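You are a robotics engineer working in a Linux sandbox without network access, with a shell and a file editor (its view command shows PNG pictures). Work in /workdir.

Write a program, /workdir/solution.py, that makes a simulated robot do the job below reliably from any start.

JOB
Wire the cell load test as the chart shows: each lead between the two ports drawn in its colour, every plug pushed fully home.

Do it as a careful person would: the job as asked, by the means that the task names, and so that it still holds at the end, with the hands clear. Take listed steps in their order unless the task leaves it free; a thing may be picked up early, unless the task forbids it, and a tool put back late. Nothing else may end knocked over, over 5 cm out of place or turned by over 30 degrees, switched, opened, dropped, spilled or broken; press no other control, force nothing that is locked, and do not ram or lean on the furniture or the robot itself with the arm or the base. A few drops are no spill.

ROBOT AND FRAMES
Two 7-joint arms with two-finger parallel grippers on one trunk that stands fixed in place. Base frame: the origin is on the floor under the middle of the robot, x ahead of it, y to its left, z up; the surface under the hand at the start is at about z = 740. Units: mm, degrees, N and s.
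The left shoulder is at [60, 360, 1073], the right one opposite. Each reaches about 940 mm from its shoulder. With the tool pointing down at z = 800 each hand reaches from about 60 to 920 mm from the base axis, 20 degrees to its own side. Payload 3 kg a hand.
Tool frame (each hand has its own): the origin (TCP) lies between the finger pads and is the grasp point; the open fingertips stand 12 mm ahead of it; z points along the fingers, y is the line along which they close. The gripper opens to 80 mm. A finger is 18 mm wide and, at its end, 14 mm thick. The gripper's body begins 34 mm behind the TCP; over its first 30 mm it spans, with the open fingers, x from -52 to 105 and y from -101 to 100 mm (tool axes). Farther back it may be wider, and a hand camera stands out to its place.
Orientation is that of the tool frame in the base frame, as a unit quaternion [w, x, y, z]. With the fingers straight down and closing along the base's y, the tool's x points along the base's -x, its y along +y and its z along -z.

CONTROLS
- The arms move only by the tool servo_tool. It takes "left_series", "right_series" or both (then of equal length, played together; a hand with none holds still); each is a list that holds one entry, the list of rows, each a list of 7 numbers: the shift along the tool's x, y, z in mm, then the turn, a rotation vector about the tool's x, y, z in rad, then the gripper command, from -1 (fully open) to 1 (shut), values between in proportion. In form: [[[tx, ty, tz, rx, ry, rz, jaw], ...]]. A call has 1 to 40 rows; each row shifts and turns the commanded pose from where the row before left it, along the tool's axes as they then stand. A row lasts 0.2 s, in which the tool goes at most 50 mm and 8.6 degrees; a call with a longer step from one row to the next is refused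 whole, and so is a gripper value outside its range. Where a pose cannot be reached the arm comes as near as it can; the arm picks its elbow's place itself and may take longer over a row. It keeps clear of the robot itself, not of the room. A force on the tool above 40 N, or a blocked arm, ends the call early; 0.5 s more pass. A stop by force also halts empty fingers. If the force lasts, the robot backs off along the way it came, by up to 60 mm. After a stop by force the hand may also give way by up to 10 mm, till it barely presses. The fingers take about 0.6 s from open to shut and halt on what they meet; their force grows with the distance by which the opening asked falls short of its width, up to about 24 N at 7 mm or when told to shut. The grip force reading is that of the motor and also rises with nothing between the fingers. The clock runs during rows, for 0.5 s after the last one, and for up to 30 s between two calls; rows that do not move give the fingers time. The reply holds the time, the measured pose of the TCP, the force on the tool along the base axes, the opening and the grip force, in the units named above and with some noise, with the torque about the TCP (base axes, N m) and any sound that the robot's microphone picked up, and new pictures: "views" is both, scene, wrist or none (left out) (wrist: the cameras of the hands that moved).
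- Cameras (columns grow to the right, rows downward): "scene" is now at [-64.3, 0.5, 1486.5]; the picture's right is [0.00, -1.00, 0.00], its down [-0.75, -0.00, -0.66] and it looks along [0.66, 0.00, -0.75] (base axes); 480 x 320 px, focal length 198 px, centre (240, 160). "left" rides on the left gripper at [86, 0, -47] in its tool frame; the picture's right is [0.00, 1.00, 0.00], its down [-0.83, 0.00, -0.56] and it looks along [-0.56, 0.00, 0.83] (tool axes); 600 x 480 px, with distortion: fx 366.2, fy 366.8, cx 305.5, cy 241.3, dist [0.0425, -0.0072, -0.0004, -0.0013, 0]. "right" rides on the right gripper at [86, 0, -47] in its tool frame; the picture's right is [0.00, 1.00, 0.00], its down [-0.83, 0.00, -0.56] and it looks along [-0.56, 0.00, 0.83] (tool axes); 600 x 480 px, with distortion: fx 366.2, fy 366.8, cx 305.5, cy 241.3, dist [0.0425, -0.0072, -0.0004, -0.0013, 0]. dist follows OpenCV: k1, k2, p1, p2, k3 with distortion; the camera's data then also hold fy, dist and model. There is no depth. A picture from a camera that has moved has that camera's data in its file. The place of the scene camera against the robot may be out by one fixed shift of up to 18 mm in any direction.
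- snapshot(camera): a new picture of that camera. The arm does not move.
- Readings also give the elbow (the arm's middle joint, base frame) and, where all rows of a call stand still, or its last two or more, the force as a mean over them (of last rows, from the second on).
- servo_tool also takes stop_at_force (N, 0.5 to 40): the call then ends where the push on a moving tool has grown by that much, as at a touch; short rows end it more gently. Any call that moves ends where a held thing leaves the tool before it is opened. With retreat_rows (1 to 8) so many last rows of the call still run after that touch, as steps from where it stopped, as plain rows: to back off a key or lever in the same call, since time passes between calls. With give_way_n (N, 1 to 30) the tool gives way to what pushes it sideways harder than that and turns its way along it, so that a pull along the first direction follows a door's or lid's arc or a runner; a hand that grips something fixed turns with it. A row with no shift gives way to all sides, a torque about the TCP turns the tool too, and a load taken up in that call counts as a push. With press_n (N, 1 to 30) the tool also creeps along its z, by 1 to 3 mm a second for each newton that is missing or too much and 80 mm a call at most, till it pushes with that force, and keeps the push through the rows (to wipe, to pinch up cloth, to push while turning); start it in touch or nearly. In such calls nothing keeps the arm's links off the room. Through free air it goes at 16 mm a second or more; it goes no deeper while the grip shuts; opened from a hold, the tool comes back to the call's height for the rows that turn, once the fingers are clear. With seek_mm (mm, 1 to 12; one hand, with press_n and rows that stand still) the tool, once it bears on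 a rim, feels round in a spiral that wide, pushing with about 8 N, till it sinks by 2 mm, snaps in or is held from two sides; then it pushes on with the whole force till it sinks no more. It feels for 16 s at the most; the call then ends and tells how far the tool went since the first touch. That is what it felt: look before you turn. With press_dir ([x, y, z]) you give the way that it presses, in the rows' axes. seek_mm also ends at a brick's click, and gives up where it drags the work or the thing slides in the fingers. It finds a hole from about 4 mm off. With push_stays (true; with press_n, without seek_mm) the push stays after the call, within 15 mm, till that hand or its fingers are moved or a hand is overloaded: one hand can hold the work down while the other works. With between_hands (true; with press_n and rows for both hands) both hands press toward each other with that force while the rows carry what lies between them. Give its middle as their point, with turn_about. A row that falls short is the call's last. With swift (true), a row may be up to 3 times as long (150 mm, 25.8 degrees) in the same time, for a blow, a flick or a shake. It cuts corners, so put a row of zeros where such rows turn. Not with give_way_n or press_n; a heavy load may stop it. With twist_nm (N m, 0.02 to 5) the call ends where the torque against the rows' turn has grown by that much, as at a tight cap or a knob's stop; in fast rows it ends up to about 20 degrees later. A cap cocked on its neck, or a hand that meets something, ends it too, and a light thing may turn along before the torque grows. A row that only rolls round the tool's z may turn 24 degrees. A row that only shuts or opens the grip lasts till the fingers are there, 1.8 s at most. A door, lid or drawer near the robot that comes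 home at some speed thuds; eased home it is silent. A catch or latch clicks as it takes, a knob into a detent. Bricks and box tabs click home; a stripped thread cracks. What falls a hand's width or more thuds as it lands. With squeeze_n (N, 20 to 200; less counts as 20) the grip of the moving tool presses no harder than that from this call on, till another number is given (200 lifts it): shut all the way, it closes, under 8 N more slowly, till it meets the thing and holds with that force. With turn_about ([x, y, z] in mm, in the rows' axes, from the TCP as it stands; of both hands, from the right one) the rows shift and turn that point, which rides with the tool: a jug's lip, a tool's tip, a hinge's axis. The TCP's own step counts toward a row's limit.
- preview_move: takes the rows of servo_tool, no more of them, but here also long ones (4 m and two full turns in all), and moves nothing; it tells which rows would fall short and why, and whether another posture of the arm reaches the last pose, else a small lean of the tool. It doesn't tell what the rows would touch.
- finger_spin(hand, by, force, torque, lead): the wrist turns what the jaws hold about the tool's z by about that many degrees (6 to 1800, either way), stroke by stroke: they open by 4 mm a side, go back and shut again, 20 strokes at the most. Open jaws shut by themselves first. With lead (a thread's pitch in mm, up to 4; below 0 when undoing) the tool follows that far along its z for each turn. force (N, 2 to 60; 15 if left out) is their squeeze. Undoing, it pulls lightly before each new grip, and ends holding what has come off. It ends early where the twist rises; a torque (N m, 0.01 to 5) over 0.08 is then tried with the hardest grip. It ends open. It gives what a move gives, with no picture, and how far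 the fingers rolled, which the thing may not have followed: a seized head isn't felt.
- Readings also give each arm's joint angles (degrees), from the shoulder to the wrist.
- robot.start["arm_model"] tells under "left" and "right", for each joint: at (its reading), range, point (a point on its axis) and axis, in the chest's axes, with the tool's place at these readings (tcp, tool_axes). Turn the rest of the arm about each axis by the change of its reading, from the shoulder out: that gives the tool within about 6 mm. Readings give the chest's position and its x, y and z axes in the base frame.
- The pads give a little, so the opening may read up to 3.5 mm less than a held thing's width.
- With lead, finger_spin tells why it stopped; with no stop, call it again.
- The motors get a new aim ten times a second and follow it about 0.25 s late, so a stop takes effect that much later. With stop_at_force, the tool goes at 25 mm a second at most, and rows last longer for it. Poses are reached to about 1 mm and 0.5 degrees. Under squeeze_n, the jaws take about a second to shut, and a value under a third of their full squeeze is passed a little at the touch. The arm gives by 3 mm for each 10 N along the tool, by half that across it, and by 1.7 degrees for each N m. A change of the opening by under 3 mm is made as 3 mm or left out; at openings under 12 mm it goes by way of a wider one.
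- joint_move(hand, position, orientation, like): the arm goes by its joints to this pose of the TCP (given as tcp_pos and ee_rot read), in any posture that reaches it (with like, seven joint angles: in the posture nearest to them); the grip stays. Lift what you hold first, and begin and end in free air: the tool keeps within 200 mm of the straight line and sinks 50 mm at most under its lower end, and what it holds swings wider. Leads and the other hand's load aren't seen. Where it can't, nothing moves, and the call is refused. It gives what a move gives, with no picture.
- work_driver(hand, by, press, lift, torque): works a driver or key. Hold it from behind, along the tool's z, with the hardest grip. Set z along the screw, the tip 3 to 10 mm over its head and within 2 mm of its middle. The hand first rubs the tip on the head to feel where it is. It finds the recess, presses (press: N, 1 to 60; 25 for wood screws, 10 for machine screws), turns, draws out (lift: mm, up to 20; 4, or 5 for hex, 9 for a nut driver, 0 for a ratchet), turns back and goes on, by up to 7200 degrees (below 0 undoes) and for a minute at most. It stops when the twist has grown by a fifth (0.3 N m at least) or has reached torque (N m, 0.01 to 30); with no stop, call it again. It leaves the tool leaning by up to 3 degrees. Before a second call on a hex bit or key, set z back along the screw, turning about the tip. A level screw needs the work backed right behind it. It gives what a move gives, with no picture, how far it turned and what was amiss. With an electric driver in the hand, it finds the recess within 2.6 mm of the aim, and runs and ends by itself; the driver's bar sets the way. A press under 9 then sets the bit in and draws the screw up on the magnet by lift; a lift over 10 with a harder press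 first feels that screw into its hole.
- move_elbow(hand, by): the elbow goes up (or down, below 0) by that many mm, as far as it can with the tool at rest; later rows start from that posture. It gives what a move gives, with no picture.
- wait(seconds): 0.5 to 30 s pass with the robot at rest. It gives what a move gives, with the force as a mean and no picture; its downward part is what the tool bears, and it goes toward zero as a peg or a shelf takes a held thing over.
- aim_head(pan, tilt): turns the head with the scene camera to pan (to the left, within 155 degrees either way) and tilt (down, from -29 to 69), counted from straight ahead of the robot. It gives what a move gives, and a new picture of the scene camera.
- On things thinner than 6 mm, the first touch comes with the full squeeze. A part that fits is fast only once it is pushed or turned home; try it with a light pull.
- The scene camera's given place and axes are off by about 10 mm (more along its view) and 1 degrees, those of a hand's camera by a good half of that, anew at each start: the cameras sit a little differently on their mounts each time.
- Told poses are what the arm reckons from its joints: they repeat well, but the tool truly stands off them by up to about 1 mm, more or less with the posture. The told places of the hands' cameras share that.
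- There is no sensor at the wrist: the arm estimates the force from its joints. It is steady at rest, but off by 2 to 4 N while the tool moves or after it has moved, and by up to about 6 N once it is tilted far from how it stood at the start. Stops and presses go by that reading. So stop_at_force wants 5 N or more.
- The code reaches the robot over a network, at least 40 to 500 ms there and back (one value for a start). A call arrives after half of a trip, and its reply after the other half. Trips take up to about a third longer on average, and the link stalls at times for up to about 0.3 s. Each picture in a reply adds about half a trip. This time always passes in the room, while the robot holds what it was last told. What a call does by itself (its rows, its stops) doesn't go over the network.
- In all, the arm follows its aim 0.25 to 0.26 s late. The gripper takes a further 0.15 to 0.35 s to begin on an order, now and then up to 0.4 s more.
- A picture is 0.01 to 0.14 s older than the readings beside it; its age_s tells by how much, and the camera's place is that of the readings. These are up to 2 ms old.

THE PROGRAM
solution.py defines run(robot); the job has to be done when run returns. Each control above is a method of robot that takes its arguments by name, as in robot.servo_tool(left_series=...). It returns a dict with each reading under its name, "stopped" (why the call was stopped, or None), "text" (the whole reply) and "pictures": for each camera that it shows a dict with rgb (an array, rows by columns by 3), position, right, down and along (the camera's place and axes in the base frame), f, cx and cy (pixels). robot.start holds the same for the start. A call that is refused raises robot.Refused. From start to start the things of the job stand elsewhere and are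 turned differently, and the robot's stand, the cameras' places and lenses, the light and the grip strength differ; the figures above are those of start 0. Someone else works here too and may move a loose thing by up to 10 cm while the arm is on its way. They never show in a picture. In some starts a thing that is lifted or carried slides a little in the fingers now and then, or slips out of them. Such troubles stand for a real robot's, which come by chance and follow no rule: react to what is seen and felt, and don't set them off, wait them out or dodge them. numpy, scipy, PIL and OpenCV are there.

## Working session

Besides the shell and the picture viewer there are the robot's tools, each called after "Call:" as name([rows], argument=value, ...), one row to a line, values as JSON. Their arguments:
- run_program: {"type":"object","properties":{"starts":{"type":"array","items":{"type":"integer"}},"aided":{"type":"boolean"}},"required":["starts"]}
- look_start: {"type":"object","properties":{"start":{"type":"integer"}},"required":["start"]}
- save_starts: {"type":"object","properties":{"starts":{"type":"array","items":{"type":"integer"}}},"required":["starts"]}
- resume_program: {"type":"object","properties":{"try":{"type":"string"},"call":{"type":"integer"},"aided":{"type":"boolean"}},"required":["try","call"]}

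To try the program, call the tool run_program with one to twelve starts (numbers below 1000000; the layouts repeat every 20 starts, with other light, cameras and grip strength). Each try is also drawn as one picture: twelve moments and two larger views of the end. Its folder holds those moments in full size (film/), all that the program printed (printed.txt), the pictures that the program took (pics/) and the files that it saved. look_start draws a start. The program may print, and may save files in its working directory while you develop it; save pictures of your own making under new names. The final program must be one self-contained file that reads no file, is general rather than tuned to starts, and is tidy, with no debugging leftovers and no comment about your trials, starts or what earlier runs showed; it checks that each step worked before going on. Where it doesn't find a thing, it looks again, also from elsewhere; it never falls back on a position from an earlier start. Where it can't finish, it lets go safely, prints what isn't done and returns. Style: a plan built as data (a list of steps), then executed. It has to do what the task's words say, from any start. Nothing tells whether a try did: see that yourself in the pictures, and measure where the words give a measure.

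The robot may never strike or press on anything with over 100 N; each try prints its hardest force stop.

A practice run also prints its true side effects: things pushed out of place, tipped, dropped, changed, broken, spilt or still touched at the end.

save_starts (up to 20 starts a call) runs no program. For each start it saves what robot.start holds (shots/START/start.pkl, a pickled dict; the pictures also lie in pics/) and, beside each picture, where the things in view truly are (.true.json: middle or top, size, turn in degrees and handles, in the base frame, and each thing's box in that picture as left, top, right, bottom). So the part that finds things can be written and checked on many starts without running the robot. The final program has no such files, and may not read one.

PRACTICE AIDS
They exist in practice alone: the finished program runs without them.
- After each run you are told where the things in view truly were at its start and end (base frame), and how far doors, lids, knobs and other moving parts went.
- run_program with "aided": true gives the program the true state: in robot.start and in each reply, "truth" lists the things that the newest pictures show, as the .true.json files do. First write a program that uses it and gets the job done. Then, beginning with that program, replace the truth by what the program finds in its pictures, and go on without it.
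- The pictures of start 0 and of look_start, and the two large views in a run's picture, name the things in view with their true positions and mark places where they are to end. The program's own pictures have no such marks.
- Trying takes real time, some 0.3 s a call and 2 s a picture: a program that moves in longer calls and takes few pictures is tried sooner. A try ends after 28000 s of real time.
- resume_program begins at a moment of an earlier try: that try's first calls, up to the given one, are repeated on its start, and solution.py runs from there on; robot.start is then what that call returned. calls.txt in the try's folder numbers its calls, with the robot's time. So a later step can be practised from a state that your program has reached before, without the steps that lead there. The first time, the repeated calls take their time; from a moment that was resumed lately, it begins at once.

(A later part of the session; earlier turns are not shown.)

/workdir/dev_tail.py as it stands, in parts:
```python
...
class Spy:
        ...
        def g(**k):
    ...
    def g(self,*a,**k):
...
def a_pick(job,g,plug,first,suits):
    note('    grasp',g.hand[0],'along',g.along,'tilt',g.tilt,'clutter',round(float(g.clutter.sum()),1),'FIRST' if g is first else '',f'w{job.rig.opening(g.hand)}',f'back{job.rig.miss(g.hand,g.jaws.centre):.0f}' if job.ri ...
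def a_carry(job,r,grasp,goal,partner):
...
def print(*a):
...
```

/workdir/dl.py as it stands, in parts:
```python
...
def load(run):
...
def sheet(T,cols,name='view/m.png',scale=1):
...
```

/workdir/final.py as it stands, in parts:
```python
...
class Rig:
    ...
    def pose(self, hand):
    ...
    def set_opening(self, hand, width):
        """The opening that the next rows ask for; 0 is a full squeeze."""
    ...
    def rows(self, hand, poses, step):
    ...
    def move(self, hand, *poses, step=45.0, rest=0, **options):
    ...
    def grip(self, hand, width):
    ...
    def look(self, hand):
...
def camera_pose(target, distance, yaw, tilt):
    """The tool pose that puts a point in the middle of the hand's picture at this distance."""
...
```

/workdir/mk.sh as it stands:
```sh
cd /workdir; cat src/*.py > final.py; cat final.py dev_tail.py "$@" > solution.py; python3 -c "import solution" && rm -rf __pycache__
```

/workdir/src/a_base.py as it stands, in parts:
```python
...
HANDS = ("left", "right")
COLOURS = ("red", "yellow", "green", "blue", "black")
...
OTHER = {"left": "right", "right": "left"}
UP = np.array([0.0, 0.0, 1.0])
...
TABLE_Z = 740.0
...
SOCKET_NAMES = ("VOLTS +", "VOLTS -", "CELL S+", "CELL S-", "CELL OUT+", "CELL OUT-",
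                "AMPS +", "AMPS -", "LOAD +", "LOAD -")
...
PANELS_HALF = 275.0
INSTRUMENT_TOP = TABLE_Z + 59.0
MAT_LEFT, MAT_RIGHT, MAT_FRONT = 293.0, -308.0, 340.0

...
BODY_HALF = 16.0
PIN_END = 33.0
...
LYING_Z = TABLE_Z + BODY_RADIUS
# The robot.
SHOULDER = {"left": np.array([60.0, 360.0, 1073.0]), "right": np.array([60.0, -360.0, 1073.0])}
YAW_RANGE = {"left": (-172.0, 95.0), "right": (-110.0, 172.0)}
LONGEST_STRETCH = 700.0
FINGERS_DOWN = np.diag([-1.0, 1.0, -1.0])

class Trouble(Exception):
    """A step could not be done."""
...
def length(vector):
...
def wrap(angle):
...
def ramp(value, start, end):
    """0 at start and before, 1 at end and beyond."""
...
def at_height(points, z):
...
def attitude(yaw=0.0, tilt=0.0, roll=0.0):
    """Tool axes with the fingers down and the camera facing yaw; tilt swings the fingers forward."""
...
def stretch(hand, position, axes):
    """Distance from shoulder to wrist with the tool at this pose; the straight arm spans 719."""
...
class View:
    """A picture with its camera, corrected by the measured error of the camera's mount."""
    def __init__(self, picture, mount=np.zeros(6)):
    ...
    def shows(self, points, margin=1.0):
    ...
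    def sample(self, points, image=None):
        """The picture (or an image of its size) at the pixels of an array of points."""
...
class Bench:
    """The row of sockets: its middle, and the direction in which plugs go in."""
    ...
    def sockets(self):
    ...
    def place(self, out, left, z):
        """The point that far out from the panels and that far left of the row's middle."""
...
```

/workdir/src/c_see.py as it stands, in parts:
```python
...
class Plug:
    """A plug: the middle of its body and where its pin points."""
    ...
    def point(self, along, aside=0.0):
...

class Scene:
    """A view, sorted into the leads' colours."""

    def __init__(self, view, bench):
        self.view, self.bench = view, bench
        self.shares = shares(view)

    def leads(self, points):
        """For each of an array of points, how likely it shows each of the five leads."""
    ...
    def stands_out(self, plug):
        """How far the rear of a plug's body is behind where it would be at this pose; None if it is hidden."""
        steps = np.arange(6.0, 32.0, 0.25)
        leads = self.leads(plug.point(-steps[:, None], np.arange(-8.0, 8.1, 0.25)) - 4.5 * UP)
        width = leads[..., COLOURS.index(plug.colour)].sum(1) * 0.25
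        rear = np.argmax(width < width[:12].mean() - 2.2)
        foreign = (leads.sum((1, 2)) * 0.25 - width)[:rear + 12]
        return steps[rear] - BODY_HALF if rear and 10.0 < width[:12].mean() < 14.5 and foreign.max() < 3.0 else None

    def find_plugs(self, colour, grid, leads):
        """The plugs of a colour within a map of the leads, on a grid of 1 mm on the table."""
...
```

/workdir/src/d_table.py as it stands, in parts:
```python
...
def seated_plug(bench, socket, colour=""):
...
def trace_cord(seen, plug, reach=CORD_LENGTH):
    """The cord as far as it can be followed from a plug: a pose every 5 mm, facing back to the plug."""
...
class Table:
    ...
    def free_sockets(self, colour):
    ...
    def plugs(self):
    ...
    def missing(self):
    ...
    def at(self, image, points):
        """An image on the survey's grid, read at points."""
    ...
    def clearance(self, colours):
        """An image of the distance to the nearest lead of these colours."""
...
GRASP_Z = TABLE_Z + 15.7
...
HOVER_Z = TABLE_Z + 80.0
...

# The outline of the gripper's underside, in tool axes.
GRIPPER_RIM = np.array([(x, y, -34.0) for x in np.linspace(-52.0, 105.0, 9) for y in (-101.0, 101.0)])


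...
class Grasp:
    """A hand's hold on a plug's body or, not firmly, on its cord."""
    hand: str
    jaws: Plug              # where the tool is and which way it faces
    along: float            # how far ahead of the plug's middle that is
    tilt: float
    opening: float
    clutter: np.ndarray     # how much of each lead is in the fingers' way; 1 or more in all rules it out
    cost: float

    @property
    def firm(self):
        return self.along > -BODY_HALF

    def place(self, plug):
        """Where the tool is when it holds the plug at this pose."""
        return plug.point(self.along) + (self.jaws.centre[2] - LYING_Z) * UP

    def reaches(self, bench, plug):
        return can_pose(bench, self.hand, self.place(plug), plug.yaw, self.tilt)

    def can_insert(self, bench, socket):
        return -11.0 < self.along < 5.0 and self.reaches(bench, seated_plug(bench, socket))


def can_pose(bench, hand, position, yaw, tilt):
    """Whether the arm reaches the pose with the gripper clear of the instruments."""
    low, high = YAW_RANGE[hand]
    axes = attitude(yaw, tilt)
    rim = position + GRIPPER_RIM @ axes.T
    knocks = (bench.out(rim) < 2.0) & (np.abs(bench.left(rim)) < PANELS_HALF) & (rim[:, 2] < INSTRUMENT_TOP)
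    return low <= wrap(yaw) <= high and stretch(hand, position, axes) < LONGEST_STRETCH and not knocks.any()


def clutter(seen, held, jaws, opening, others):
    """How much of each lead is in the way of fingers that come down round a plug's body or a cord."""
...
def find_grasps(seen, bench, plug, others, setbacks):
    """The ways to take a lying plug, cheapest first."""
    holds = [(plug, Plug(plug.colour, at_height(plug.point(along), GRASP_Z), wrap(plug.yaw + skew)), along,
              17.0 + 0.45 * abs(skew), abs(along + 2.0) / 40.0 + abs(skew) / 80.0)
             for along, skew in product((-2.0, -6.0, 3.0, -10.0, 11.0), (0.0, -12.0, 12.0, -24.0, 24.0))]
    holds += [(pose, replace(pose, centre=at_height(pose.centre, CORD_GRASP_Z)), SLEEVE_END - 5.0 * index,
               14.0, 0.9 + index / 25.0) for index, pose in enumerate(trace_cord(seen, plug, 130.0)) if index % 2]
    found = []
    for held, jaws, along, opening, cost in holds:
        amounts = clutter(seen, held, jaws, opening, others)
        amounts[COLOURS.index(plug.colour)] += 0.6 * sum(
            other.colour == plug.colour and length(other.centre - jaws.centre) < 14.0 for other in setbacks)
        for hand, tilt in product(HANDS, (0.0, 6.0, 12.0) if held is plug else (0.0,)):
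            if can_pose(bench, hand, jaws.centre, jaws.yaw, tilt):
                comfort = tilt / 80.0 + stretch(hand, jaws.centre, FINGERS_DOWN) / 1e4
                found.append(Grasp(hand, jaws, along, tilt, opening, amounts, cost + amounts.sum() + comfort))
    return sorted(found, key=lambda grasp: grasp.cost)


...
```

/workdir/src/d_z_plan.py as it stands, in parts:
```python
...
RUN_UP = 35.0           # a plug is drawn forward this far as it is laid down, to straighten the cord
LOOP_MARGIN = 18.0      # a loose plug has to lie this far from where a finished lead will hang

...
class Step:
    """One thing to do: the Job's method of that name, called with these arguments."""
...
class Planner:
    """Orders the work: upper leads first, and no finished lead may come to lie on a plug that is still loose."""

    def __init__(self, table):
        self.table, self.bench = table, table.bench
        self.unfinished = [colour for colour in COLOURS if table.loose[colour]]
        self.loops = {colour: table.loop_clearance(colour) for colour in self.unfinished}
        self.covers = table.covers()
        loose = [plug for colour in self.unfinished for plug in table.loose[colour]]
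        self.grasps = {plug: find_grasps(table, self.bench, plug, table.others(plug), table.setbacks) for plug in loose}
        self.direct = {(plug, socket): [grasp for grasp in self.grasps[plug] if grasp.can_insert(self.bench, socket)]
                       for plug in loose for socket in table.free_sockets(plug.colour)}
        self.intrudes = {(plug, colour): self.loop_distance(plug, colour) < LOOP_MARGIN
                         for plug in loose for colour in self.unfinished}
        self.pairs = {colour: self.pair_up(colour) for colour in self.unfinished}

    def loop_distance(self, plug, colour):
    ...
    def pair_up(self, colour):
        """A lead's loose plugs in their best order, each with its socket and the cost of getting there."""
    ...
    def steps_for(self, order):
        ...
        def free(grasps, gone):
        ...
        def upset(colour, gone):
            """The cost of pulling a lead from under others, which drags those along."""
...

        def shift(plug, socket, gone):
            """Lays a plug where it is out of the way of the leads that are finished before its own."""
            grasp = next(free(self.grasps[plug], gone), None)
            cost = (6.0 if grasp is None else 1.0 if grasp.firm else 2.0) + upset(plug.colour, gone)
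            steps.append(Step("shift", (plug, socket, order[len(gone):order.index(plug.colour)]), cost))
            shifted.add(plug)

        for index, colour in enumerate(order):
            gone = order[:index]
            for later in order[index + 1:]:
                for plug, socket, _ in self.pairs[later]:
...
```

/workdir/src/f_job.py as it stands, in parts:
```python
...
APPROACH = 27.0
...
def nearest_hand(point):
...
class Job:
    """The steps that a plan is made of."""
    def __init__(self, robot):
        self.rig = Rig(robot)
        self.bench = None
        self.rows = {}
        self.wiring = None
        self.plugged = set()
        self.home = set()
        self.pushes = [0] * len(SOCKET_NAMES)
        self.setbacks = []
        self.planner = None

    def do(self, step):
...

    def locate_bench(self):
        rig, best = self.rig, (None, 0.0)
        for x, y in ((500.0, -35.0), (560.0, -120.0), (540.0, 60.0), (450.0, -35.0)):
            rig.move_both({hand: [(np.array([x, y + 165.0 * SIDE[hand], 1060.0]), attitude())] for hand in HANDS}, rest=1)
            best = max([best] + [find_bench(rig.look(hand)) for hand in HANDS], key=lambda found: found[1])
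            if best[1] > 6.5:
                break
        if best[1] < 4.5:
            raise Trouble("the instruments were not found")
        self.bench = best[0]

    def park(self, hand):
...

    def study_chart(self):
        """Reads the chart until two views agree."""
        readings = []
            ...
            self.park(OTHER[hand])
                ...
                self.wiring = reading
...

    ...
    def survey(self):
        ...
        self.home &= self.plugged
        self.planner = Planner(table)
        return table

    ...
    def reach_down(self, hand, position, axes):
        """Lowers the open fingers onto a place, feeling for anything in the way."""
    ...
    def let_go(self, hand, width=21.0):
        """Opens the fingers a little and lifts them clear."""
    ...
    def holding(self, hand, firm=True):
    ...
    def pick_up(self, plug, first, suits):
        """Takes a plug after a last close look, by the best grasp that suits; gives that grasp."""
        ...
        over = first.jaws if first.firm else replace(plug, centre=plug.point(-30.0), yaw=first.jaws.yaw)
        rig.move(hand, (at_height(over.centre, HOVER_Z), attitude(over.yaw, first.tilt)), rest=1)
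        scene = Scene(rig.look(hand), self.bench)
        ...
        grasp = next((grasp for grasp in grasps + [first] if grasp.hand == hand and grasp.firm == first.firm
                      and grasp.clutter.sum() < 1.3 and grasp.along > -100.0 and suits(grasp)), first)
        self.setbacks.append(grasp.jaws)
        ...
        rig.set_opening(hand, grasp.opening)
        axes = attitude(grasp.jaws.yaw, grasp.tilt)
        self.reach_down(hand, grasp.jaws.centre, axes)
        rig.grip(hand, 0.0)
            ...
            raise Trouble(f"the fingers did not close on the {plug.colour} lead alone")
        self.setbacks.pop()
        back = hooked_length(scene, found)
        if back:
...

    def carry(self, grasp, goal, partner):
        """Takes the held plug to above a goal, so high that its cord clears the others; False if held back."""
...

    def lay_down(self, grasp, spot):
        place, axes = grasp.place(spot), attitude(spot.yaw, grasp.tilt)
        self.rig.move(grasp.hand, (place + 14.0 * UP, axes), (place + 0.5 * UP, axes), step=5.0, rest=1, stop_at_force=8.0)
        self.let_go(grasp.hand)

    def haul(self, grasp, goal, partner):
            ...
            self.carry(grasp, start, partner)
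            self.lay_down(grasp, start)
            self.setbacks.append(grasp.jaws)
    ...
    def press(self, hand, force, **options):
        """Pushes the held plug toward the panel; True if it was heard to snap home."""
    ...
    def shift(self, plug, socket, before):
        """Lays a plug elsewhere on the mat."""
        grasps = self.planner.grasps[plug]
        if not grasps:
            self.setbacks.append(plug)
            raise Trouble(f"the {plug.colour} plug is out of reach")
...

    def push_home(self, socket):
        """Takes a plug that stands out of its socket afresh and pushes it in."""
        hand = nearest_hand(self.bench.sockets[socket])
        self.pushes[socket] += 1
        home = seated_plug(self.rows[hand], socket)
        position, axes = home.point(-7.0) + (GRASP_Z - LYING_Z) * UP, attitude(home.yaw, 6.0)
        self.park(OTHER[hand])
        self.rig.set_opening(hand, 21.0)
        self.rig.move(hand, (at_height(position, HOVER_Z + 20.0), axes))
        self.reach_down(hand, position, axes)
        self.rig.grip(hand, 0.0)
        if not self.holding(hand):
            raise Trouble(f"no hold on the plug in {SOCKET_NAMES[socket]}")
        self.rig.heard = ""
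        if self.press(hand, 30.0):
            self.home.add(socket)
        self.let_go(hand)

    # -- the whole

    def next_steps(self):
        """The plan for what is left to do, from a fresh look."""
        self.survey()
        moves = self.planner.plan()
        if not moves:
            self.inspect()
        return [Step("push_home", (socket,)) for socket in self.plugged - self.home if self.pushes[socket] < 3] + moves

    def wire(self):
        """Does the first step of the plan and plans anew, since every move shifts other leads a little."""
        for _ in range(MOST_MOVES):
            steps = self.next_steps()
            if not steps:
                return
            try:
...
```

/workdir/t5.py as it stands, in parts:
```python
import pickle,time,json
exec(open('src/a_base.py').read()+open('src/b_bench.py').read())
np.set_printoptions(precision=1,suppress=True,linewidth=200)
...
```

```bash
cd /workdir && cat > res.py <<'E'
import sys,pickle,os,numpy as np
run,n=sys.argv[1],int(sys.argv[2])
L=pickle.load(open(f'/workdir/runs/{run}/log.pkl','rb'))
e=[e for e in L if e['tag']=='table' and e['n']<=n][-1]
ls=lambda a:[float(x) for x in a]
open('res_tail.py','w').write(f'''
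def restore(job):
    job.bench=Bench(np.array({ls(e['bench'][0])}),{e['bench'][1]})
    job.rows={{h:Bench(np.array(m),y) for h,(m,y) in { {h:(ls(m),y) for h,(m,y) in e['rows'].items()} }.items()}}
    job.rig.mount={{h:np.array(m) for h,m in { {h:ls(m) for h,m in e['mount'].items()} }.items()}}
    job.wiring=('yellow','blue','yellow','blue','red','black','red','green','green','black')
    job.plugged=set({sorted(e['plugged'])}); job.home=set(job.plugged)
Job.restore=restore
PLAN=[Step('restore'),Step('wire')]
''')
os.system('sh mk.sh res_tail.py '+' '.join(sys.argv[3:]))
E
sed -n '92,96p' runs/011_start13/calls.txt | cut -c1-150
cat > x3.py <<'E'

def probe(job):
    rig=job.rig; b=job.bench
    job.park('left')
    rig.set_opening('right',17.0)
    # pictures of the right gripper
    rig.move('right',(np.array([520.,-60,1000.]),attitude(90.0)),rest=1)
    rig.move('left',camera_pose(np.array([520.,-60,1050.]),330,-90,55),rest=1); rig.look('left')
    rig.move('right',(np.array([520.,-60,1000.]),attitude(0.0)),rest=1); rig.look('left')
    job.park('left')
    for left,out,yaw,roll in ((-60,60,-90,0),(-60,85,-90,0),(-60,95,-90,0),(-60,103,-90,0),(-60,60,-90,8),(-60,60,-90,-8),(-60,30,0,0),(-60,80,0,0),(-60,100,0,0),(-60,60,-45,0),(-60,80,-45,0),(30,60,-90,0)):
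        p=b.place(out,left-10,785.); ax=attitude(yaw,0,roll)
        rig.move('right',(p+20*UP,ax),(p,ax),rest=1)
        ok=rig.move('right',(at_height(p,754.),ax),step=3.,stop_at_force=7.)
        builtins.print(left,out,yaw,roll,ok,rig.pose('right')[0][2],rig.reply['right_contact_force'])
        rig.move('right',(p+20*UP,ax))
Job.probe=probe
PLAN=[Step('restore'),Step('probe')]
E
python3 res.py 011_start13 178 x3.py
```

```text
92 187.9 s servo_tool
93 188.1 s snapshot
94 188.5 s snapshot
95 193.4 s servo_tool
96 195.4 s servo_tool
```

Call:
resume_program(try="011_start13", call=178)

```text
start 13: the program ran to its end; ended at 509 s after 46 calls; force stops 1, the hardest at 40 N; side effects: none; picture: runs/012_start13/film.png
truly, at the start (base frame, mm): yellow test lead middle [497.0, -71.0, 743.0]; yellow test plug middle [618.0, -46.0, 746.0], turned -91.0 degrees; yellow test plug middle [618.0, -98.0, 746.0], turned -91.0 degrees; blue test lead middle [408.0, -305.0, 743.0]; blue test plug middle [511.0, -238.0, 746.0], turned -69.0 degrees; blue test plug middle [529.0, -286.0, 746.0], turned -69.0 degrees; red test lead middle [491.0, 16.0, 743.0]; red test plug middle [602.0, 69.0, 746.0], turned -77.0 degrees; red test plug middle [614.0, 18.0, 746.0], turned -77.0 degrees; green test lead middle [408.0, 142.0, 743.0]; green test plug middle [519.0, 195.0, 746.0], turned -77.0 degrees; green test plug middle [531.0, 144.0, 746.0], turned -77.0 degrees; black test lead middle [503.0, -160.0, 743.0]; black test plug middle [626.0, -173.0, 746.0], turned -108.0 degrees; black test plug middle [610.0, -223.0, 746.0], turned -108.0 degrees; orange director element middle [487.0, -406.0, 753.0], turned -87.0 degrees
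truly, at the end (base frame, mm): yellow test lead middle [551.0, 136.0, 753.0]; blue test lead middle [408.0, -305.0, 743.0]; blue test plug middle [511.0, -238.0, 746.0], turned -69.0 degrees; blue test plug middle [529.0, -286.0, 746.0], turned -69.0 degrees; red test lead middle [479.0, 51.0, 747.0]; red test plug middle [438.0, -88.0, 746.0], turned 15.0 degrees; red test plug middle [608.0, -12.0, 746.0], turned 42.0 degrees; green test lead middle [359.0, 166.0, 741.0]; green test plug middle [498.0, 193.0, 746.0], turned -84.0 degrees; green test plug middle [448.0, 83.0, 746.0], turned -114.0 degrees; black test lead middle [565.0, -155.0, 753.0]; black test plug middle [669.0, -272.0, 766.0], turned -90.0 degrees; orange director element middle [487.0, -406.0, 753.0], turned -87.0 degrees; green director element middle [487.0, -467.0, 753.0], turned -94.0 degrees; black dipole element middle [487.0, -528.0, 757.0], turned -88.0 degrees; purple director element middle [487.0, -589.0, 753.0], turned -92.0 degrees
-60 60 -90 0 False 757.5 [-0.1, -0.3, 1.7]
-60 85 -90 0 True 756.6 [-0.6, -0.2, 4.6]
-60 95 -90 0 False 755.1 [-1.0, 0.2, 0.7]
-60 103 -90 0 True 753.9 [-0.6, 0.2, 0.6]
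-60 60 -90 8 False 755.3 [-0.4, 0.7, 0.2]
-60 60 -90 -8 False 773.1 [-2.3, 0.1, 3.0]
-60 30 0 0 True 754.3 [-1.1, 0.9, 1.3]
-60 80 0 0 True 754.7 [0.2, 0.0, 0.1]
-60 100 0 0 True 754.2 [-0.3, 0.9, 1.6]
-60 60 -45 0 False 757.5 [0.6, 0.1, 0.4]
-60 80 -45 0 True 754.4 [-0.4, 0.5, 0.7]
30 60 -90 0 False 763.9 [-0.3, 0.0, 0.0]
Not done: VOLTS -, CELL S-, CELL OUT+, AMPS +, AMPS -, LOAD +.
```

```bash
cd /workdir && cat runs/012_start13/trace.txt | head; python3 - <<'E'
from dl import *
L=load('012_start13')
P=[list(e['pictures'].values())[0]['rgb'] for e in L if e.get('pictures')]
L2=load('011_start13'); q=[e for e in L2 if e['tag']=='calibrate' and e.get('pictures')]
sheet([P[0],P[1],q[4]['pictures']['right']['rgb'],q[12]['pictures']['left']['rgb']],2)
E
```

```text
[0 t=415] restore
[0 t=415] probe
     # 9 do the force on the tool changed by as much | None
     # 15 do the force on the tool changed by as much | None
     # 21 do the force on the tool changed by as much | None
     # 24 do the force on the tool changed by as much | None
     # 36 do the force on the tool passed its limit a | None
     # 42 do the force on the tool changed by as much | None
real 21
(964, 1204, 3)
```

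View /workdir/view/m.png

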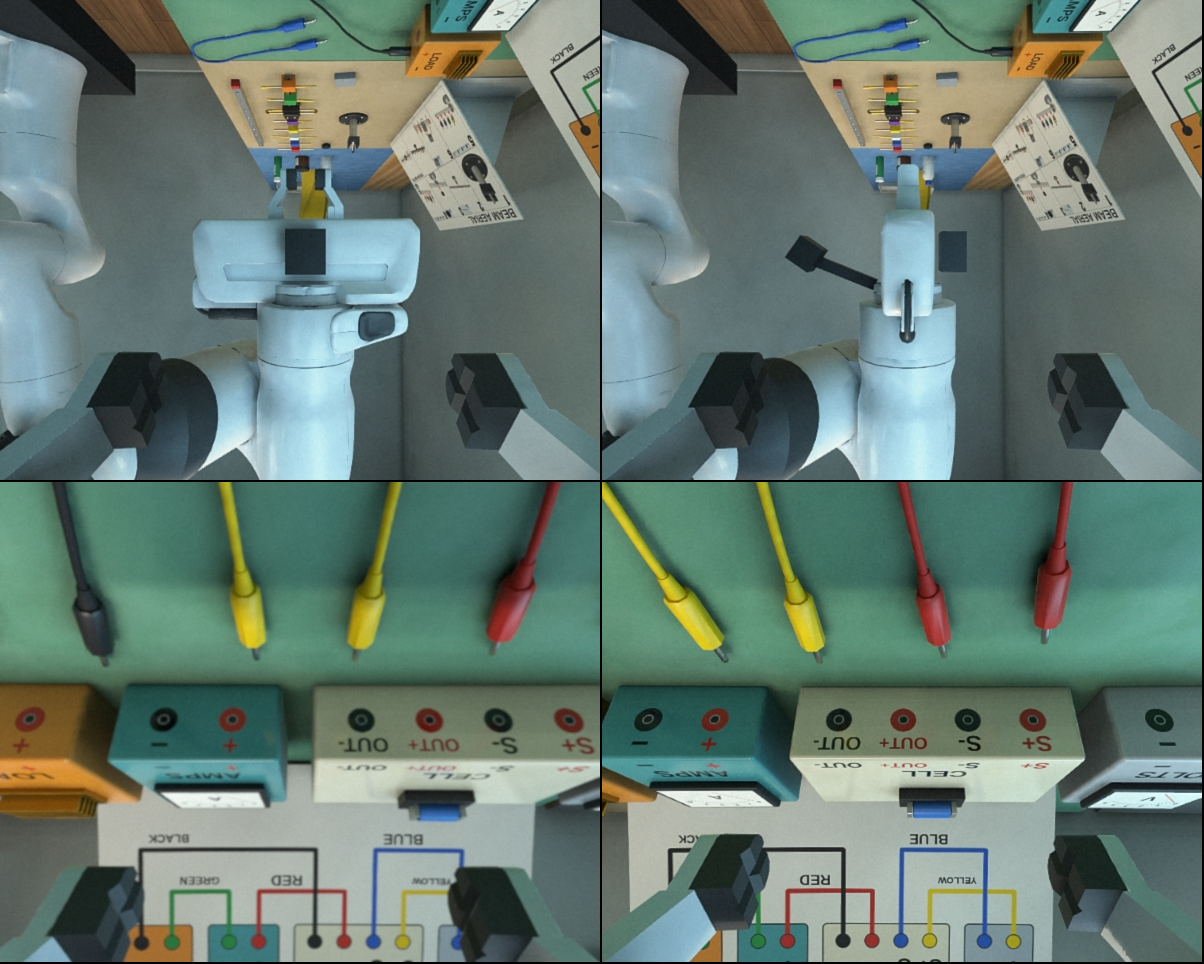

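```bash
cd /workdir && python3 - <<'E'
import json,glob
for f in sorted(glob.glob('shots/13/pics/*.true.json'))[:3]:
    d=json.load(open(f)); d=d if isinstance(d,list) else d.get('things',d)
    for t in d:
        if 'test' not in t['name'] and 'element' not in t['name']: print({k:v for k,v in t.items() if k!='box'})
E
python3 - <<'E'
from dl import *
L=load('011_start13'); e=[e for e in L if e['tag']=='table'][0]; bench=Bench(*e['bench'])
q=[x for x in L if x['tag'] in('study_chart','locate_bench','do','') and x.get('pictures')]
T=[]
for x in [x for x in L if x['tag']=='survey' and x.get('pictures')][:2]+q[:2]:
    h=list(x['pictures'])[0]; v=View(x['pictures'][h],e['mount'][h]); print(bench.out(v.position),bench.left(v.position),v.position[2])
    O,A=np.meshgrid(np.arange(-130,20,.5),np.arange(300,-300,-.5),indexing='ij'); g=bench.place(O,A,792.)
    im=v.sample(g)*v.shows(g)[...,None]
    for o in range(-120,1,20): cv2.line(im,(0,(o+130)*2),(30,(o+130)*2),(255,0,255),1); cv2.putText(im,str(o),(32,(o+130)*2+4),0,.4,(255,0,255),1)
    T.append(im)
sheet(T,1)
E
```

```text
224.49574945100082 137.08408637050889 1093.5822439009683
230.78420506605843 -131.92640992490738 1087.8426650018457
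261.91570734113037 168.19649024431376 1112.7948075652107
262.02059517631005 -159.5434676013992 1102.5440696093706
(1208, 1202, 3)
```

View /workdir/view/m.png

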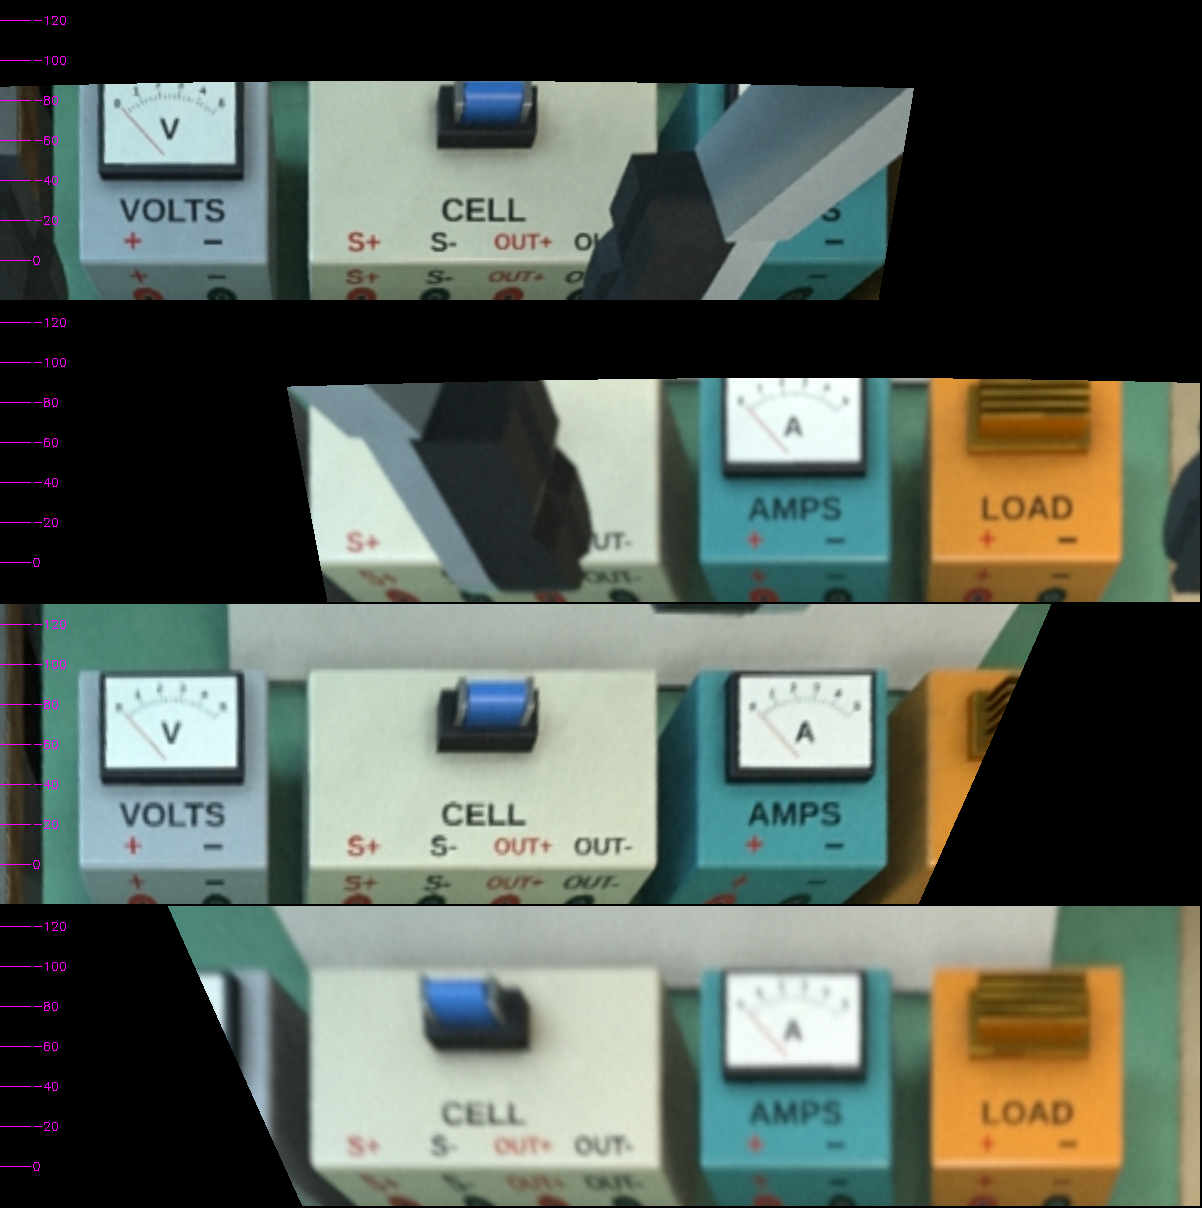

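```bash
cd /workdir && for r in runs/01[01]_start*; do echo $r; grep -h -B3 "held a" $r/trace.txt | grep "grasp\|held a" | paste - - | awk '{$1=$1};1' | sed 's/clutter [0-9.]*//; s/held a,s,z//; s/grasp //; s/along //' | cut -c1-110 | head -14; done 2>/dev/null | tail -75; grep -h "^     #" runs/01[01]_start*/trace.txt | sed 's/.*# [0-9]* //' | sort | uniq -c | sort -rn
```

```text
right -2.0 tilt 0.0 open 20.0  moved 1.7 w 10.8  [ 2.5 0.7 -9.2] yaw 0.3 tilt 90 w 10.8
right -6.0 tilt 12.0 open 20.0  moved 1.6 w 11.1  [ 5.2 1. -9.7] yaw -0.0 tilt 90 w 11.1
right -2.0 tilt 0.0 open 20.0  moved 1.1 w 10.8  [ 0.1 1.1 -9.2] yaw 0.0 tilt 91 w 10.8
right -2.0 tilt 12.0 open 20.0  moved 1.1 w 11.1  [ 0.1 1. -8.3] yaw 0.4 tilt 89 w 11.1
left -2.0 tilt 0.0 open 20.0  moved 1.4 w 10.8  [ 1.8 0.8 -9.2] yaw -0.1 tilt 90 w 10.8
runs/010_start12
right -2.0 tilt 0.0 open 20.0  moved 1.1 w 10.8  [ -0.3 -1. -10. ] yaw -0.5 tilt 90 w 10.8
left -2.0 tilt 0.0 open 20.0  moved 0.6 w 10.8  [-0.4 -0.5 -9.4] yaw -0.6 tilt 90 w 10.8
left -2.0 tilt 0.0 open 20.0  moved 1.0 w 10.9  [-0. -1.3 -9.2] yaw -0.3 tilt 90 w 10.9
right -2.0 tilt 0.0 open 20.0  moved 1.8 w 10.8  [ 1.1 -1.4 -9.4] yaw -0.1 tilt 90 w 10.8
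right -2.0 tilt 0.0 open 20.0  moved 1.7 w 10.8  [-0.6 -0.7 -9.7] yaw -0.0 tilt 89 w 10.8
right -2.0 tilt 0.0 open 20.0  moved 1.0 w 10.8  [-0.4 -0.6 -9.3] yaw -0.0 tilt 90 w 10.8
right -2.0 tilt 0.0 open 20.0  moved 1.1 w 10.8  [ -0.1 -0.6 -10. ] yaw -0.3 tilt 90 w 10.8
right -2.0 tilt 0.0 open 20.0  moved 2.3 w 11.1  [-1.3 -0.5 -8.7] yaw -0.2 tilt 90 w 11.1
right -2.0 tilt 0.0 open 20.0  moved 1.4 w 11.5  [-0.5 -0.7 -7.9] yaw 1.0 tilt 89 w 11.5
right -2.0 tilt 0.0 open 20.0  moved 0.7 w 10.8  [ 0.8 -0.5 -9.7] yaw 0.4 tilt 90 w 10.8
right -2.0 tilt 0.0 open 20.0  moved 0.9 w 10.8  [ 0.1 -1.2 -10.1] yaw -0.2 tilt 90 w 10.8
right -2.0 tilt 0.0 open 24.8  moved 2.3 w 10.8  [ 0.8 -0.7 -10.1] yaw 0.0 tilt 90 w 10.8
right -2.0 tilt 0.0 open 20.0  moved 1.5 w 10.8  [ 1.7 -1.3 -9.6] yaw 0.1 tilt 90 w 10.8
right -2.0 tilt 0.0 open 20.0  moved 2.1 w 10.8  [ 0.9 -1.3 -9.3] yaw -0.2 tilt 90 w 10.8
runs/011_start10
l -2.0 tilt 0.0  w10.7  [ 3.2 0.3 -9.1] yaw 0.3 tilt 90 w 10.7
l -2.0 tilt 0.0  w10.7  [ 3. -0.2 -9.5] yaw -0.4 tilt 91 w 10.7
l -2.0 tilt 0.0  w10.7  [ 2.7 0.2 -10.1] yaw -0.3 tilt 90 w 10.7
l -122.0 tilt 0.0  FIRST w2.1  [107.5 52.5 -22.2] yaw 42.5 tilt 88 w 2.1
r -2.0 tilt 0.0  w10.7  [ 1.4 0.5 -8.8] yaw 0.2 tilt 90 w 10.7
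r -2.0 tilt 12.0  w10.9  [ 3.2 0.2 -10.3] yaw -0.1 tilt 90 w 10.9
r -2.0 tilt 0.0  w10.7  [19.1 0.1 -9.7] yaw -179.5 tilt 90 w 10.7
r -2.0 tilt 0.0  w10.7  [18.2 0.6 -9.4] yaw -180.0 tilt 90 w 10.7
r -2.0 tilt 0.0  w10.7  [ 0.9 0.6 -9.9] yaw 0.1 tilt 90 w 10.7
r -2.0 tilt 0.0  w10.7  [ 2. 0.5 -8.8] yaw -0.2 tilt 90 w 10.7
l -2.0 tilt 0.0  w10.7  [ 19.1 0.1 -10.2] yaw -180.0 tilt 90 w 10.7
l -2.0 tilt 0.0  w10.7  [18.2 3.9 -9.4] yaw -156.2 tilt 90 w 10.7
r -2.0 tilt 12.0  w10.9  [ 2. 0.2 -9.2] yaw 0.1 tilt 90 w 10.9
r -2.0 tilt 6.0  w10.9  [ 0.8 0.7 -8.9] yaw -0.0 tilt 90 w 10.9
runs/011_start11
r -2.0 tilt 6.0  w10.8  [ 1.9 0.7 -9.3] yaw -0.4 tilt 90 w 10.8
l -2.0 tilt 0.0  w10.8  [ 3.5 0.5 -9.2] yaw -0.0 tilt 91 w 10.8
r 3.0 tilt 0.0  w10.8  [-4. 0.7 -8.8] yaw 0.0 tilt 91 w 10.8
r -2.0 tilt 12.0  w11.1  [13.7 -4.8 -9.6] yaw 145.8 tilt 90 w 11.1
r -2.0 tilt 0.0  w10.8 back64  [ 0.1 1.1 -9.6] yaw 0.1 tilt 90 w 10.8
r -32.0 tilt 0.0  w1.1 back38  [ 28.6 -3. -12. ] yaw 27.1 tilt 79 w 1.1
r 3.0 tilt 0.0  w10.8  [14. 0.8 -9.5] yaw -179.0 tilt 91 w 10.8
r -2.0 tilt 0.0  w11.1  [ 1.8 0.8 -9.5] yaw 3.2 tilt 87 w 11.1
r -2.0 tilt 0.0  w10.8  [-0.1 0.3 -9.6] yaw 0.1 tilt 90 w 10.8
r -62.0 tilt 0.0  FIRST w2.7  [ 44.2 -12.5 -34.5] yaw -19.6 tilt 47 w 2.7
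 [ 41.7 -2.8 -39.2] yaw -17.5 tilt 38 w 3.0
runs/011_start13
l -2.0 tilt 0.0  w10.9  [ 2. -0.1 -9.5] yaw 0.1 tilt 90 w 10.9
l -2.0 tilt 0.0  w10.9  [ 2.6 -0.6 -9.6] yaw 0.4 tilt 89 w 10.9
l -2.0 tilt 0.0  w10.9  [ 2.6 -0.1 -9. ] yaw 0.3 tilt 90 w 10.9
l -132.0 tilt 0.0  FIRST w3.1  [116.6 49.6 -21.4] yaw 42.1 tilt 83 w 3.1
l -2.0 tilt 0.0  w11.7 back14  [ 3.5 0.5 -9.1] yaw 0.3 tilt 88 w 11.2
r -2.0 tilt 12.0  w11.2  [ 2. -1. -8.5] yaw 0.1 tilt 91 w 11.2
r -6.0 tilt 12.0  w11.2  [ 7.2 -0.6 -8.6] yaw -0.2 tilt 90 w 11.2
r -2.0 tilt 0.0  w10.9  [ 2.9 -0.9 -8.9] yaw -0.5 tilt 93 w 10.9
r -2.0 tilt 0.0  w10.9  [ 20.1 -3. -10.2] yaw 167.0 tilt 91 w 10.9
r -2.0 tilt 0.0  w10.9  [ 1.5 -0.5 -10. ] yaw -0.5 tilt 90 w 10.9
r -2.0 tilt 6.0  w11.2  [ 2.8 -0.5 -9.8] yaw 0.3 tilt 90 w 11.2
l -142.0 tilt 0.0  FIRST w2.1  [ 19.3 -92.5 -23.1] yaw 48.2 tilt 90 w 2.1
l -122.0 tilt 0.0  FIRST w2.3 back15  [ 42.5 -13.5 -112.6] yaw 143.5 tilt 11 w 2.3
 [ 55.1 -97.9 -19.5] yaw 89.0 tilt 91 w 2.3 r -2.0 tilt 0.0  w10.9
runs/011_start14
l -2.0 tilt 0.0  w11.0  [ 2.1 0. -8.6] yaw 0.3 tilt 91 w 11.0
l -2.0 tilt 0.0  w11.0  [ 2. -0.1 -10.8] yaw 0.3 tilt 91 w 11.0
l -2.0 tilt 0.0  w11.0  [ 2.2 -0. -9.3] yaw -0.2 tilt 91 w 10.8
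r -2.0 tilt 12.0  w11.2  [ 1.1 0.2 -9.1] yaw -0.6 tilt 89 w 11.2
r -2.0 tilt 6.0  w11.2  [ 1.6 -0.1 -9. ] yaw -0.1 tilt 90 w 11.2
r -2.0 tilt 12.0  w11.2  [ 0.3 -0.7 -9.2] yaw -0.3 tilt 91 w 11.2
r -2.0 tilt 6.0  w11.0  [ 1.8 -0.3 -10. ] yaw 0.1 tilt 90 w 11.0
r -2.0 tilt 0.0  w11.0  [ 1.9 -0.2 -9.5] yaw 0.0 tilt 90 w 11.0
l -2.0 tilt 0.0  w11.0  [ 1.1 0.2 -9.5] yaw 0.2 tilt 91 w 10.8
l -2.0 tilt 12.0  w11.2 back12  [ 2.6 0.2 -9.6] yaw -0.1 tilt 90 w 11.2
r -2.0 tilt 0.0  w10.8  [ 1.7 -0.5 -10.5] yaw -0.1 tilt 90 w 10.8
r -2.0 tilt 6.0  w11.2  [ 1.8 -0. -9.1] yaw -0.0 tilt 91 w 11.2
     53 plug_in the force on the tool changed by as much | None
     34 press it sank and bears again, or is held from | snap
     26 press  | snap
     17 press it sank and bears again, or is held from | None
     15 reach_down the force on the tool changed by as much | None
      3 lay_down the force on the tool changed by as much | None
      3 carry the force on the tool changed by as much | None
```

```bash
cd /workdir && cp -r src src_v2 && python3 - <<'E'
import re
def sub(f,a,b,n=1):
    s=open(f).read(); assert s.count(a)>=1,(f,a); open(f,'w').write(s.replace(a,b) if n==0 else s.replace(a,b,n))
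sub('src/a_base.py','INSTRUMENT_TOP = TABLE_Z + 59.0\n','INSTRUMENT_TOPS = ((-1.5, 52.0), (38.0, 58.0), (53.0, 80.0))     # from this far behind the panels, this high\n')
sub('src/c_see.py','''        rear = np.argmax(width < width[:12].mean() - 2.2)
        foreign = (leads.sum((1, 2)) * 0.25 - width)[:rear + 12]
        return steps[rear] - BODY_HALF if rear and 10.0 < width[:12].mean() < 14.5 and foreign.max() < 3.0 else None
''','''        rear = np.argmax(width < width[:12].mean() - 2.2)
        foreign = (leads.sum((1, 2)) * 0.25 - width)[:rear + 12]
        clear = rear and 10.0 < width[:12].mean() < 14.5 and foreign.max() < 3.0
        return steps[rear] - SHOULDER_SEEN if clear else None
''')
sub('src/c_see.py','''class Scene:''','''SHOULDER_SEEN = 12.5        # seen from behind and above, a body starts to narrow this far behind its middle


class Scene:''')
sub('src/c_see.py','-0.12))\n\n\nSHOULDER','-0.12))\nSHOULDER')
f='src/d_table.py'
sub(f,'''# The outline of the gripper's underside, in tool axes.
GRIPPER_RIM = np.array([(x, y, -34.0) for x in np.linspace(-52.0, 105.0, 9) for y in (-101.0, 101.0)])
''','''# Points on the gripper's underside, camera and fingers, in tool axes.
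GRIPPER_HULL = np.array([(x, y, -34.0) for x in (-22.0, 22.0) for y in np.linspace(-101.0, 101.0, 41)]
                        + [(x, y, -40.0) for x in (-52.0, 70.0, 88.0, 105.0) for y in (-20.0, 20.0)]
                        + [(x, y, -25.0) for x in (-11.0, 11.0) for y in (-36.0, 36.0)])
# Tilt and roll of the hand at a grasp; a roll lifts one end of the gripper over the instruments.
LEANS = ((0.0, 0.0), (6.0, 0.0), (12.0, 0.0), (0.0, -7.0), (0.0, 7.0))
''')
sub(f,'''    tilt: float
    opening''','''    tilt: float
    roll: float
    opening''')
sub(f,'''def can_pose(bench, hand, position, yaw, tilt):
    """Whether the arm reaches the pose with the gripper clear of the instruments."""
    low, high = YAW_RANGE[hand]
    axes = attitude(yaw, tilt)
    rim = position + GRIPPER_RIM @ axes.T
    knocks = (bench.out(rim) < 2.0) & (np.abs(bench.left(rim)) < PANELS_HALF) & (rim[:, 2] < INSTRUMENT_TOP)
    return low <= wrap(yaw) <= high and stretch(hand, position, axes) < LONGEST_STRETCH and not knocks.any()
''','''def can_pose(bench, hand, position, yaw, tilt, roll=0.0):
    """Whether the arm reaches the pose with the gripper clear of the instruments."""
    low, high = YAW_RANGE[hand]
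    axes = attitude(yaw, tilt, roll)
    hull = position + GRIPPER_HULL @ axes.T
    hull = hull[np.abs(bench.left(hull)) < PANELS_HALF]
    knocks = any(((bench.out(hull) < -back) & (hull[:, 2] < TABLE_Z + top)).any() for back, top in INSTRUMENT_TOPS)
    return low <= wrap(yaw) <= high and stretch(hand, position, axes) < LONGEST_STRETCH and not knocks
''')
sub(f,'''enumerate(trace_cord(seen, plug, 130.0)) if index % 2]''','''enumerate(trace_cord(seen, plug, 55.0)) if index % 2]''')
sub(f,'''        amounts[COLOURS.index(plug.colour)] += 0.6 * sum(
            other.colour == plug.colour and length(other.centre - jaws.centre) < 14.0 for other in setbacks)
        for hand, tilt in product(HANDS, (0.0, 6.0, 12.0) if held is plug else (0.0,)):
            if can_pose(bench, hand, jaws.centre, jaws.yaw, tilt):
                comfort = tilt / 80.0 + stretch(hand, jaws.centre, FINGERS_DOWN) / 1e4
                found.append(Grasp(hand, jaws, along, tilt, opening, amounts, cost + amounts.sum() + comfort))
''','''        for failed in setbacks:
            if failed.colour == plug.colour and length(failed.centre - plug.point(-25.0)) < 65.0:
                amounts[COLOURS.index(plug.colour)] += 0.7 if length(failed.centre - jaws.centre) < 14.0 else 0.26
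        for hand, (tilt, roll) in product(HANDS, LEANS if held is plug else LEANS[:1]):
            if can_pose(bench, hand, jaws.centre, jaws.yaw, tilt, roll):
                comfort = tilt / 80.0 + abs(roll) / 30.0 + stretch(hand, jaws.centre, FINGERS_DOWN) / 1e4
                found.append(Grasp(hand, jaws, along, tilt, roll, opening, amounts, cost + amounts.sum() + comfort))
''')

f='src/d_z_plan.py'
sub(f,'''LOOP_MARGIN = 18.0 ''','''TOW_HEIGHT = 370.0      # a lead that is lifted this high by one plug draws the other one almost under it
LOOP_MARGIN = 18.0 ''')
sub(f,'''    def __init__(self, table):
        self.table, self.bench = table, table.bench
        self.unfinished = [colour for colour in COLOURS if table.loose[colour]]
''','''    def __init__(self, table, shifts):
        self.table, self.bench = table, table.bench
        self.unfinished = [colour for colour in COLOURS if table.loose[colour] or len(table.free_sockets(colour)) == 1]
''')
sub(f,'''        self.intrudes = {(plug, colour): self.loop_distance(plug, colour) < LOOP_MARGIN
                         for plug in loose for colour in self.unfinished}
        self.pairs = {colour: self.pair_up(colour) for colour in self.unfinished}
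''','''        self.intrudes = {(plug, colour): self.loop_distance(plug, colour) < LOOP_MARGIN and shifts[plug.colour] < 4
                         for plug in loose for colour in self.unfinished}
        self.pairs = {colour: self.pair_up(colour) if table.loose[colour] else [] for colour in self.unfinished}
        self.missing = table.missing()
''')
sub(f,'''        def shift(plug, socket, gone):
            """Lays a plug where it is out of the way of the leads that are finished before its own."""
            grasp = next(free(self.grasps[plug], gone), None)
            cost = (6.0 if grasp is None else 1.0 if grasp.firm else 2.0) + upset(plug.colour, gone)
            steps.append(Step("shift", (plug, socket, order[len(gone):order.index(plug.colour)]), cost))
            shifted.add(plug)

        for index, colour in enumerate(order):
            gone = order[:index]
''','''        def can_tow(plug, gone):
            return plug is not None and (plug not in self.grasps or any(g.firm for g in free(self.grasps[plug], gone)))

        def shift(plug, socket, gone):
            """Lays a plug where it is out of the way of the leads that are finished before its own."""
            grasp, partner = next(free(self.grasps[plug], gone), None), self.table.partner(plug)
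            step = Step("shift", (plug, socket, order[len(gone):order.index(plug.colour)]),
                        7.0 if grasp is None else 1.0 if grasp.firm else 2.0)
            if grasp is None and can_tow(partner, gone):
                step = Step("tow", (partner,), 4.5)
            steps.append(replace(step, cost=step.cost + upset(plug.colour, gone)))
            shifted.add(plug)

        for index, colour in enumerate(order):
            gone = order[:index]
            if colour in self.missing:
                known = next(plug for plug in self.table.plugs() if plug.colour == colour)
                if can_tow(known, gone):
                    steps.append(Step("tow", (known,), 4.5))
                    continue
''')
s=open(f).read()
s+='''
    def choose_tow(self, plug, grasp):
        """Where to lift a lead and where to lay the held plug then, so that it lies along the mat's free front."""
        room, options = self.table.clearance([colour for colour in COLOURS if colour != plug.colour]), []
        for left, way in product(np.arange(-200.0, 201.0, 40.0), (-1.0, 1.0)):
            foot = self.bench.place(290.0, left, LYING_Z)
            spot = Plug(plug.colour, self.bench.place(260.0, left + 250.0 * way, LYING_Z), self.bench.yaw + 80.0 * way)
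            peak = replace(spot, centre=foot + TOW_HEIGHT * UP)
            if abs(self.bench.left(spot.centre)) < MAT_LEFT - 50.0 and all(grasp.reaches(self.bench, pose) for pose in (spot, peak)):
                line = np.linspace(foot + 70.0 * self.bench.inward, spot.point(PIN_END), 12)
                cost = ramp(self.table.at(room, line), 40.0, 5.0).sum() + stretch(grasp.hand, foot, FINGERS_DOWN) / 300.0
                options.append((cost, peak, spot))
        if not options:
            raise Trouble(f"no place to lay the {plug.colour} lead")
        return min(options, key=lambda option: option[0])[1:]
'''
open(f,'w').write(s)

f='src/f_job.py'
sub(f,'''        self.setbacks = []
        self.planner = None
''','''        self.shifts = dict.fromkeys(COLOURS, 0)
        self.setbacks = []
        self.planner = None
''')
sub(f,'Planner(table)','Planner(table, self.shifts)')
sub(f,'attitude(over.yaw, first.tilt)), rest=1)','attitude(over.yaw, first.tilt, first.roll)), rest=1)')
sub(f,'''grasp.clutter.sum() < 1.3 and grasp.along > -100.0 and suits''','''grasp.clutter.sum() < 1.3 and suits''')
sub(f,'axes = attitude(grasp.jaws.yaw, grasp.tilt)\n','axes = attitude(grasp.jaws.yaw, grasp.tilt, grasp.roll)\n')
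sub(f,'''        self.setbacks.pop()
''','''        if grasp.firm:
            self.setbacks = [failed for failed in self.setbacks if failed.colour != plug.colour]
''')
sub(f,'''    def carry(self, grasp, goal, partner):''','''    def take_seated(self, socket):
        """Takes hold of a plug in its socket; gives the grasp."""
        hand = nearest_hand(self.bench.sockets[socket])
        home = seated_plug(self.rows[hand], socket, self.wiring[socket])
        jaws = replace(home, centre=home.point(-7.0) + (GRASP_Z - LYING_Z) * UP)
        grasp, axes = Grasp(hand, jaws, -7.0, 6.0, 0.0, 21.0, np.zeros(len(COLOURS)), 0.0), attitude(home.yaw, 6.0)
        self.park(OTHER[hand])
        self.rig.set_opening(hand, grasp.opening)
        self.rig.move(hand, (at_height(jaws.centre, HOVER_Z + 20.0), axes))
        self.reach_down(hand, jaws.centre, axes)
        self.rig.grip(hand, 0.0)
        if not self.holding(hand):
            raise Trouble(f"no hold on the plug in {SOCKET_NAMES[socket]}")
        return grasp

    def carry(self, grasp, goal, partner):''')
sub(f,'''    def lay_down(self, grasp, spot):
        place, axes = grasp.place(spot), attitude(spot.yaw, grasp.tilt)
''','''    def lay_down(self, grasp, spot, roll=0.0):
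        place, axes = grasp.place(spot), attitude(spot.yaw, grasp.tilt, roll)
''')
sub(f,'self.lay_down(grasp, start)','self.lay_down(grasp, start, grasp.roll)')
sub(f,'''        grasps = self.planner.grasps[plug]
        if not grasps:''','''        grasps = self.planner.grasps[plug]
        self.shifts[plug.colour] += 1
        if not grasps:''')
s=open(f).read()
a=s.index('    def push_home'); b=s.index('    # -- the whole')
s=s[:a]+'''    def push_home(self, socket):
        """Takes a plug that stands out of its socket afresh and pushes it in."""
        self.pushes[socket] += 1
        hand = self.take_seated(socket).hand
        self.rig.heard = ""
        if self.press(hand, 30.0):
            self.home.add(socket)
        self.let_go(hand)

    def tow(self, plug):
        """Draws a lead out into the open by one plug, because the other one is hidden or cannot be taken."""
        rig, planner = self.rig, self.planner
        socket = next((socket for socket, seated in planner.table.seated.items() if seated is plug), None)
        if socket is None:
            first = next(grasp for grasp in planner.grasps[plug] if grasp.firm and grasp.clutter.sum() < 1.0)
            grasp = self.pick_up(plug, first, lambda grasp: True)
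        else:
            grasp = self.take_seated(socket)
            self.home.discard(socket)
            if not rig.move(grasp.hand, (grasp.jaws.point(-APPROACH), rig.pose(grasp.hand)[1]), step=5.0, stop_at_force=25.0):
                raise Trouble(f"the plug in {SOCKET_NAMES[socket]} does not come out")
            self.plugged.discard(socket)
        peak, spot = planner.choose_tow(plug, grasp)
        here, yaw = rig.pose(grasp.hand)[0], rig.yaw(grasp.hand)
        path = [(at_height(here, HOVER_Z), yaw), (at_height(grasp.place(peak), HOVER_Z + 60.0), (yaw + peak.yaw) / 2),
                (grasp.place(peak), peak.yaw)]
        rig.move(grasp.hand, *[(place, attitude(yaw, grasp.tilt)) for place, yaw in path], step=30.0, stop_at_force=9.0)
        self.setbacks = [failed for failed in self.setbacks if failed.colour != plug.colour]
        above = grasp.place(spot) + 50.0 * UP, attitude(spot.yaw, grasp.tilt)
        if not rig.move(grasp.hand, above, step=30.0, stop_at_force=9.0):
            spot = replace(spot, centre=at_height(rig.pose(grasp.hand)[0], LYING_Z), yaw=rig.yaw(grasp.hand))
        self.lay_down(grasp, spot)

'''+s[b:]
open(f,'w').write(s)
sub('dev_tail.py',"'tilt',g.tilt,","'tilt',g.tilt,f'roll{g.roll:.0f}' if g.roll else '',")
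E
python3 res.py 011_start13 245
```

```text
(no output)
```

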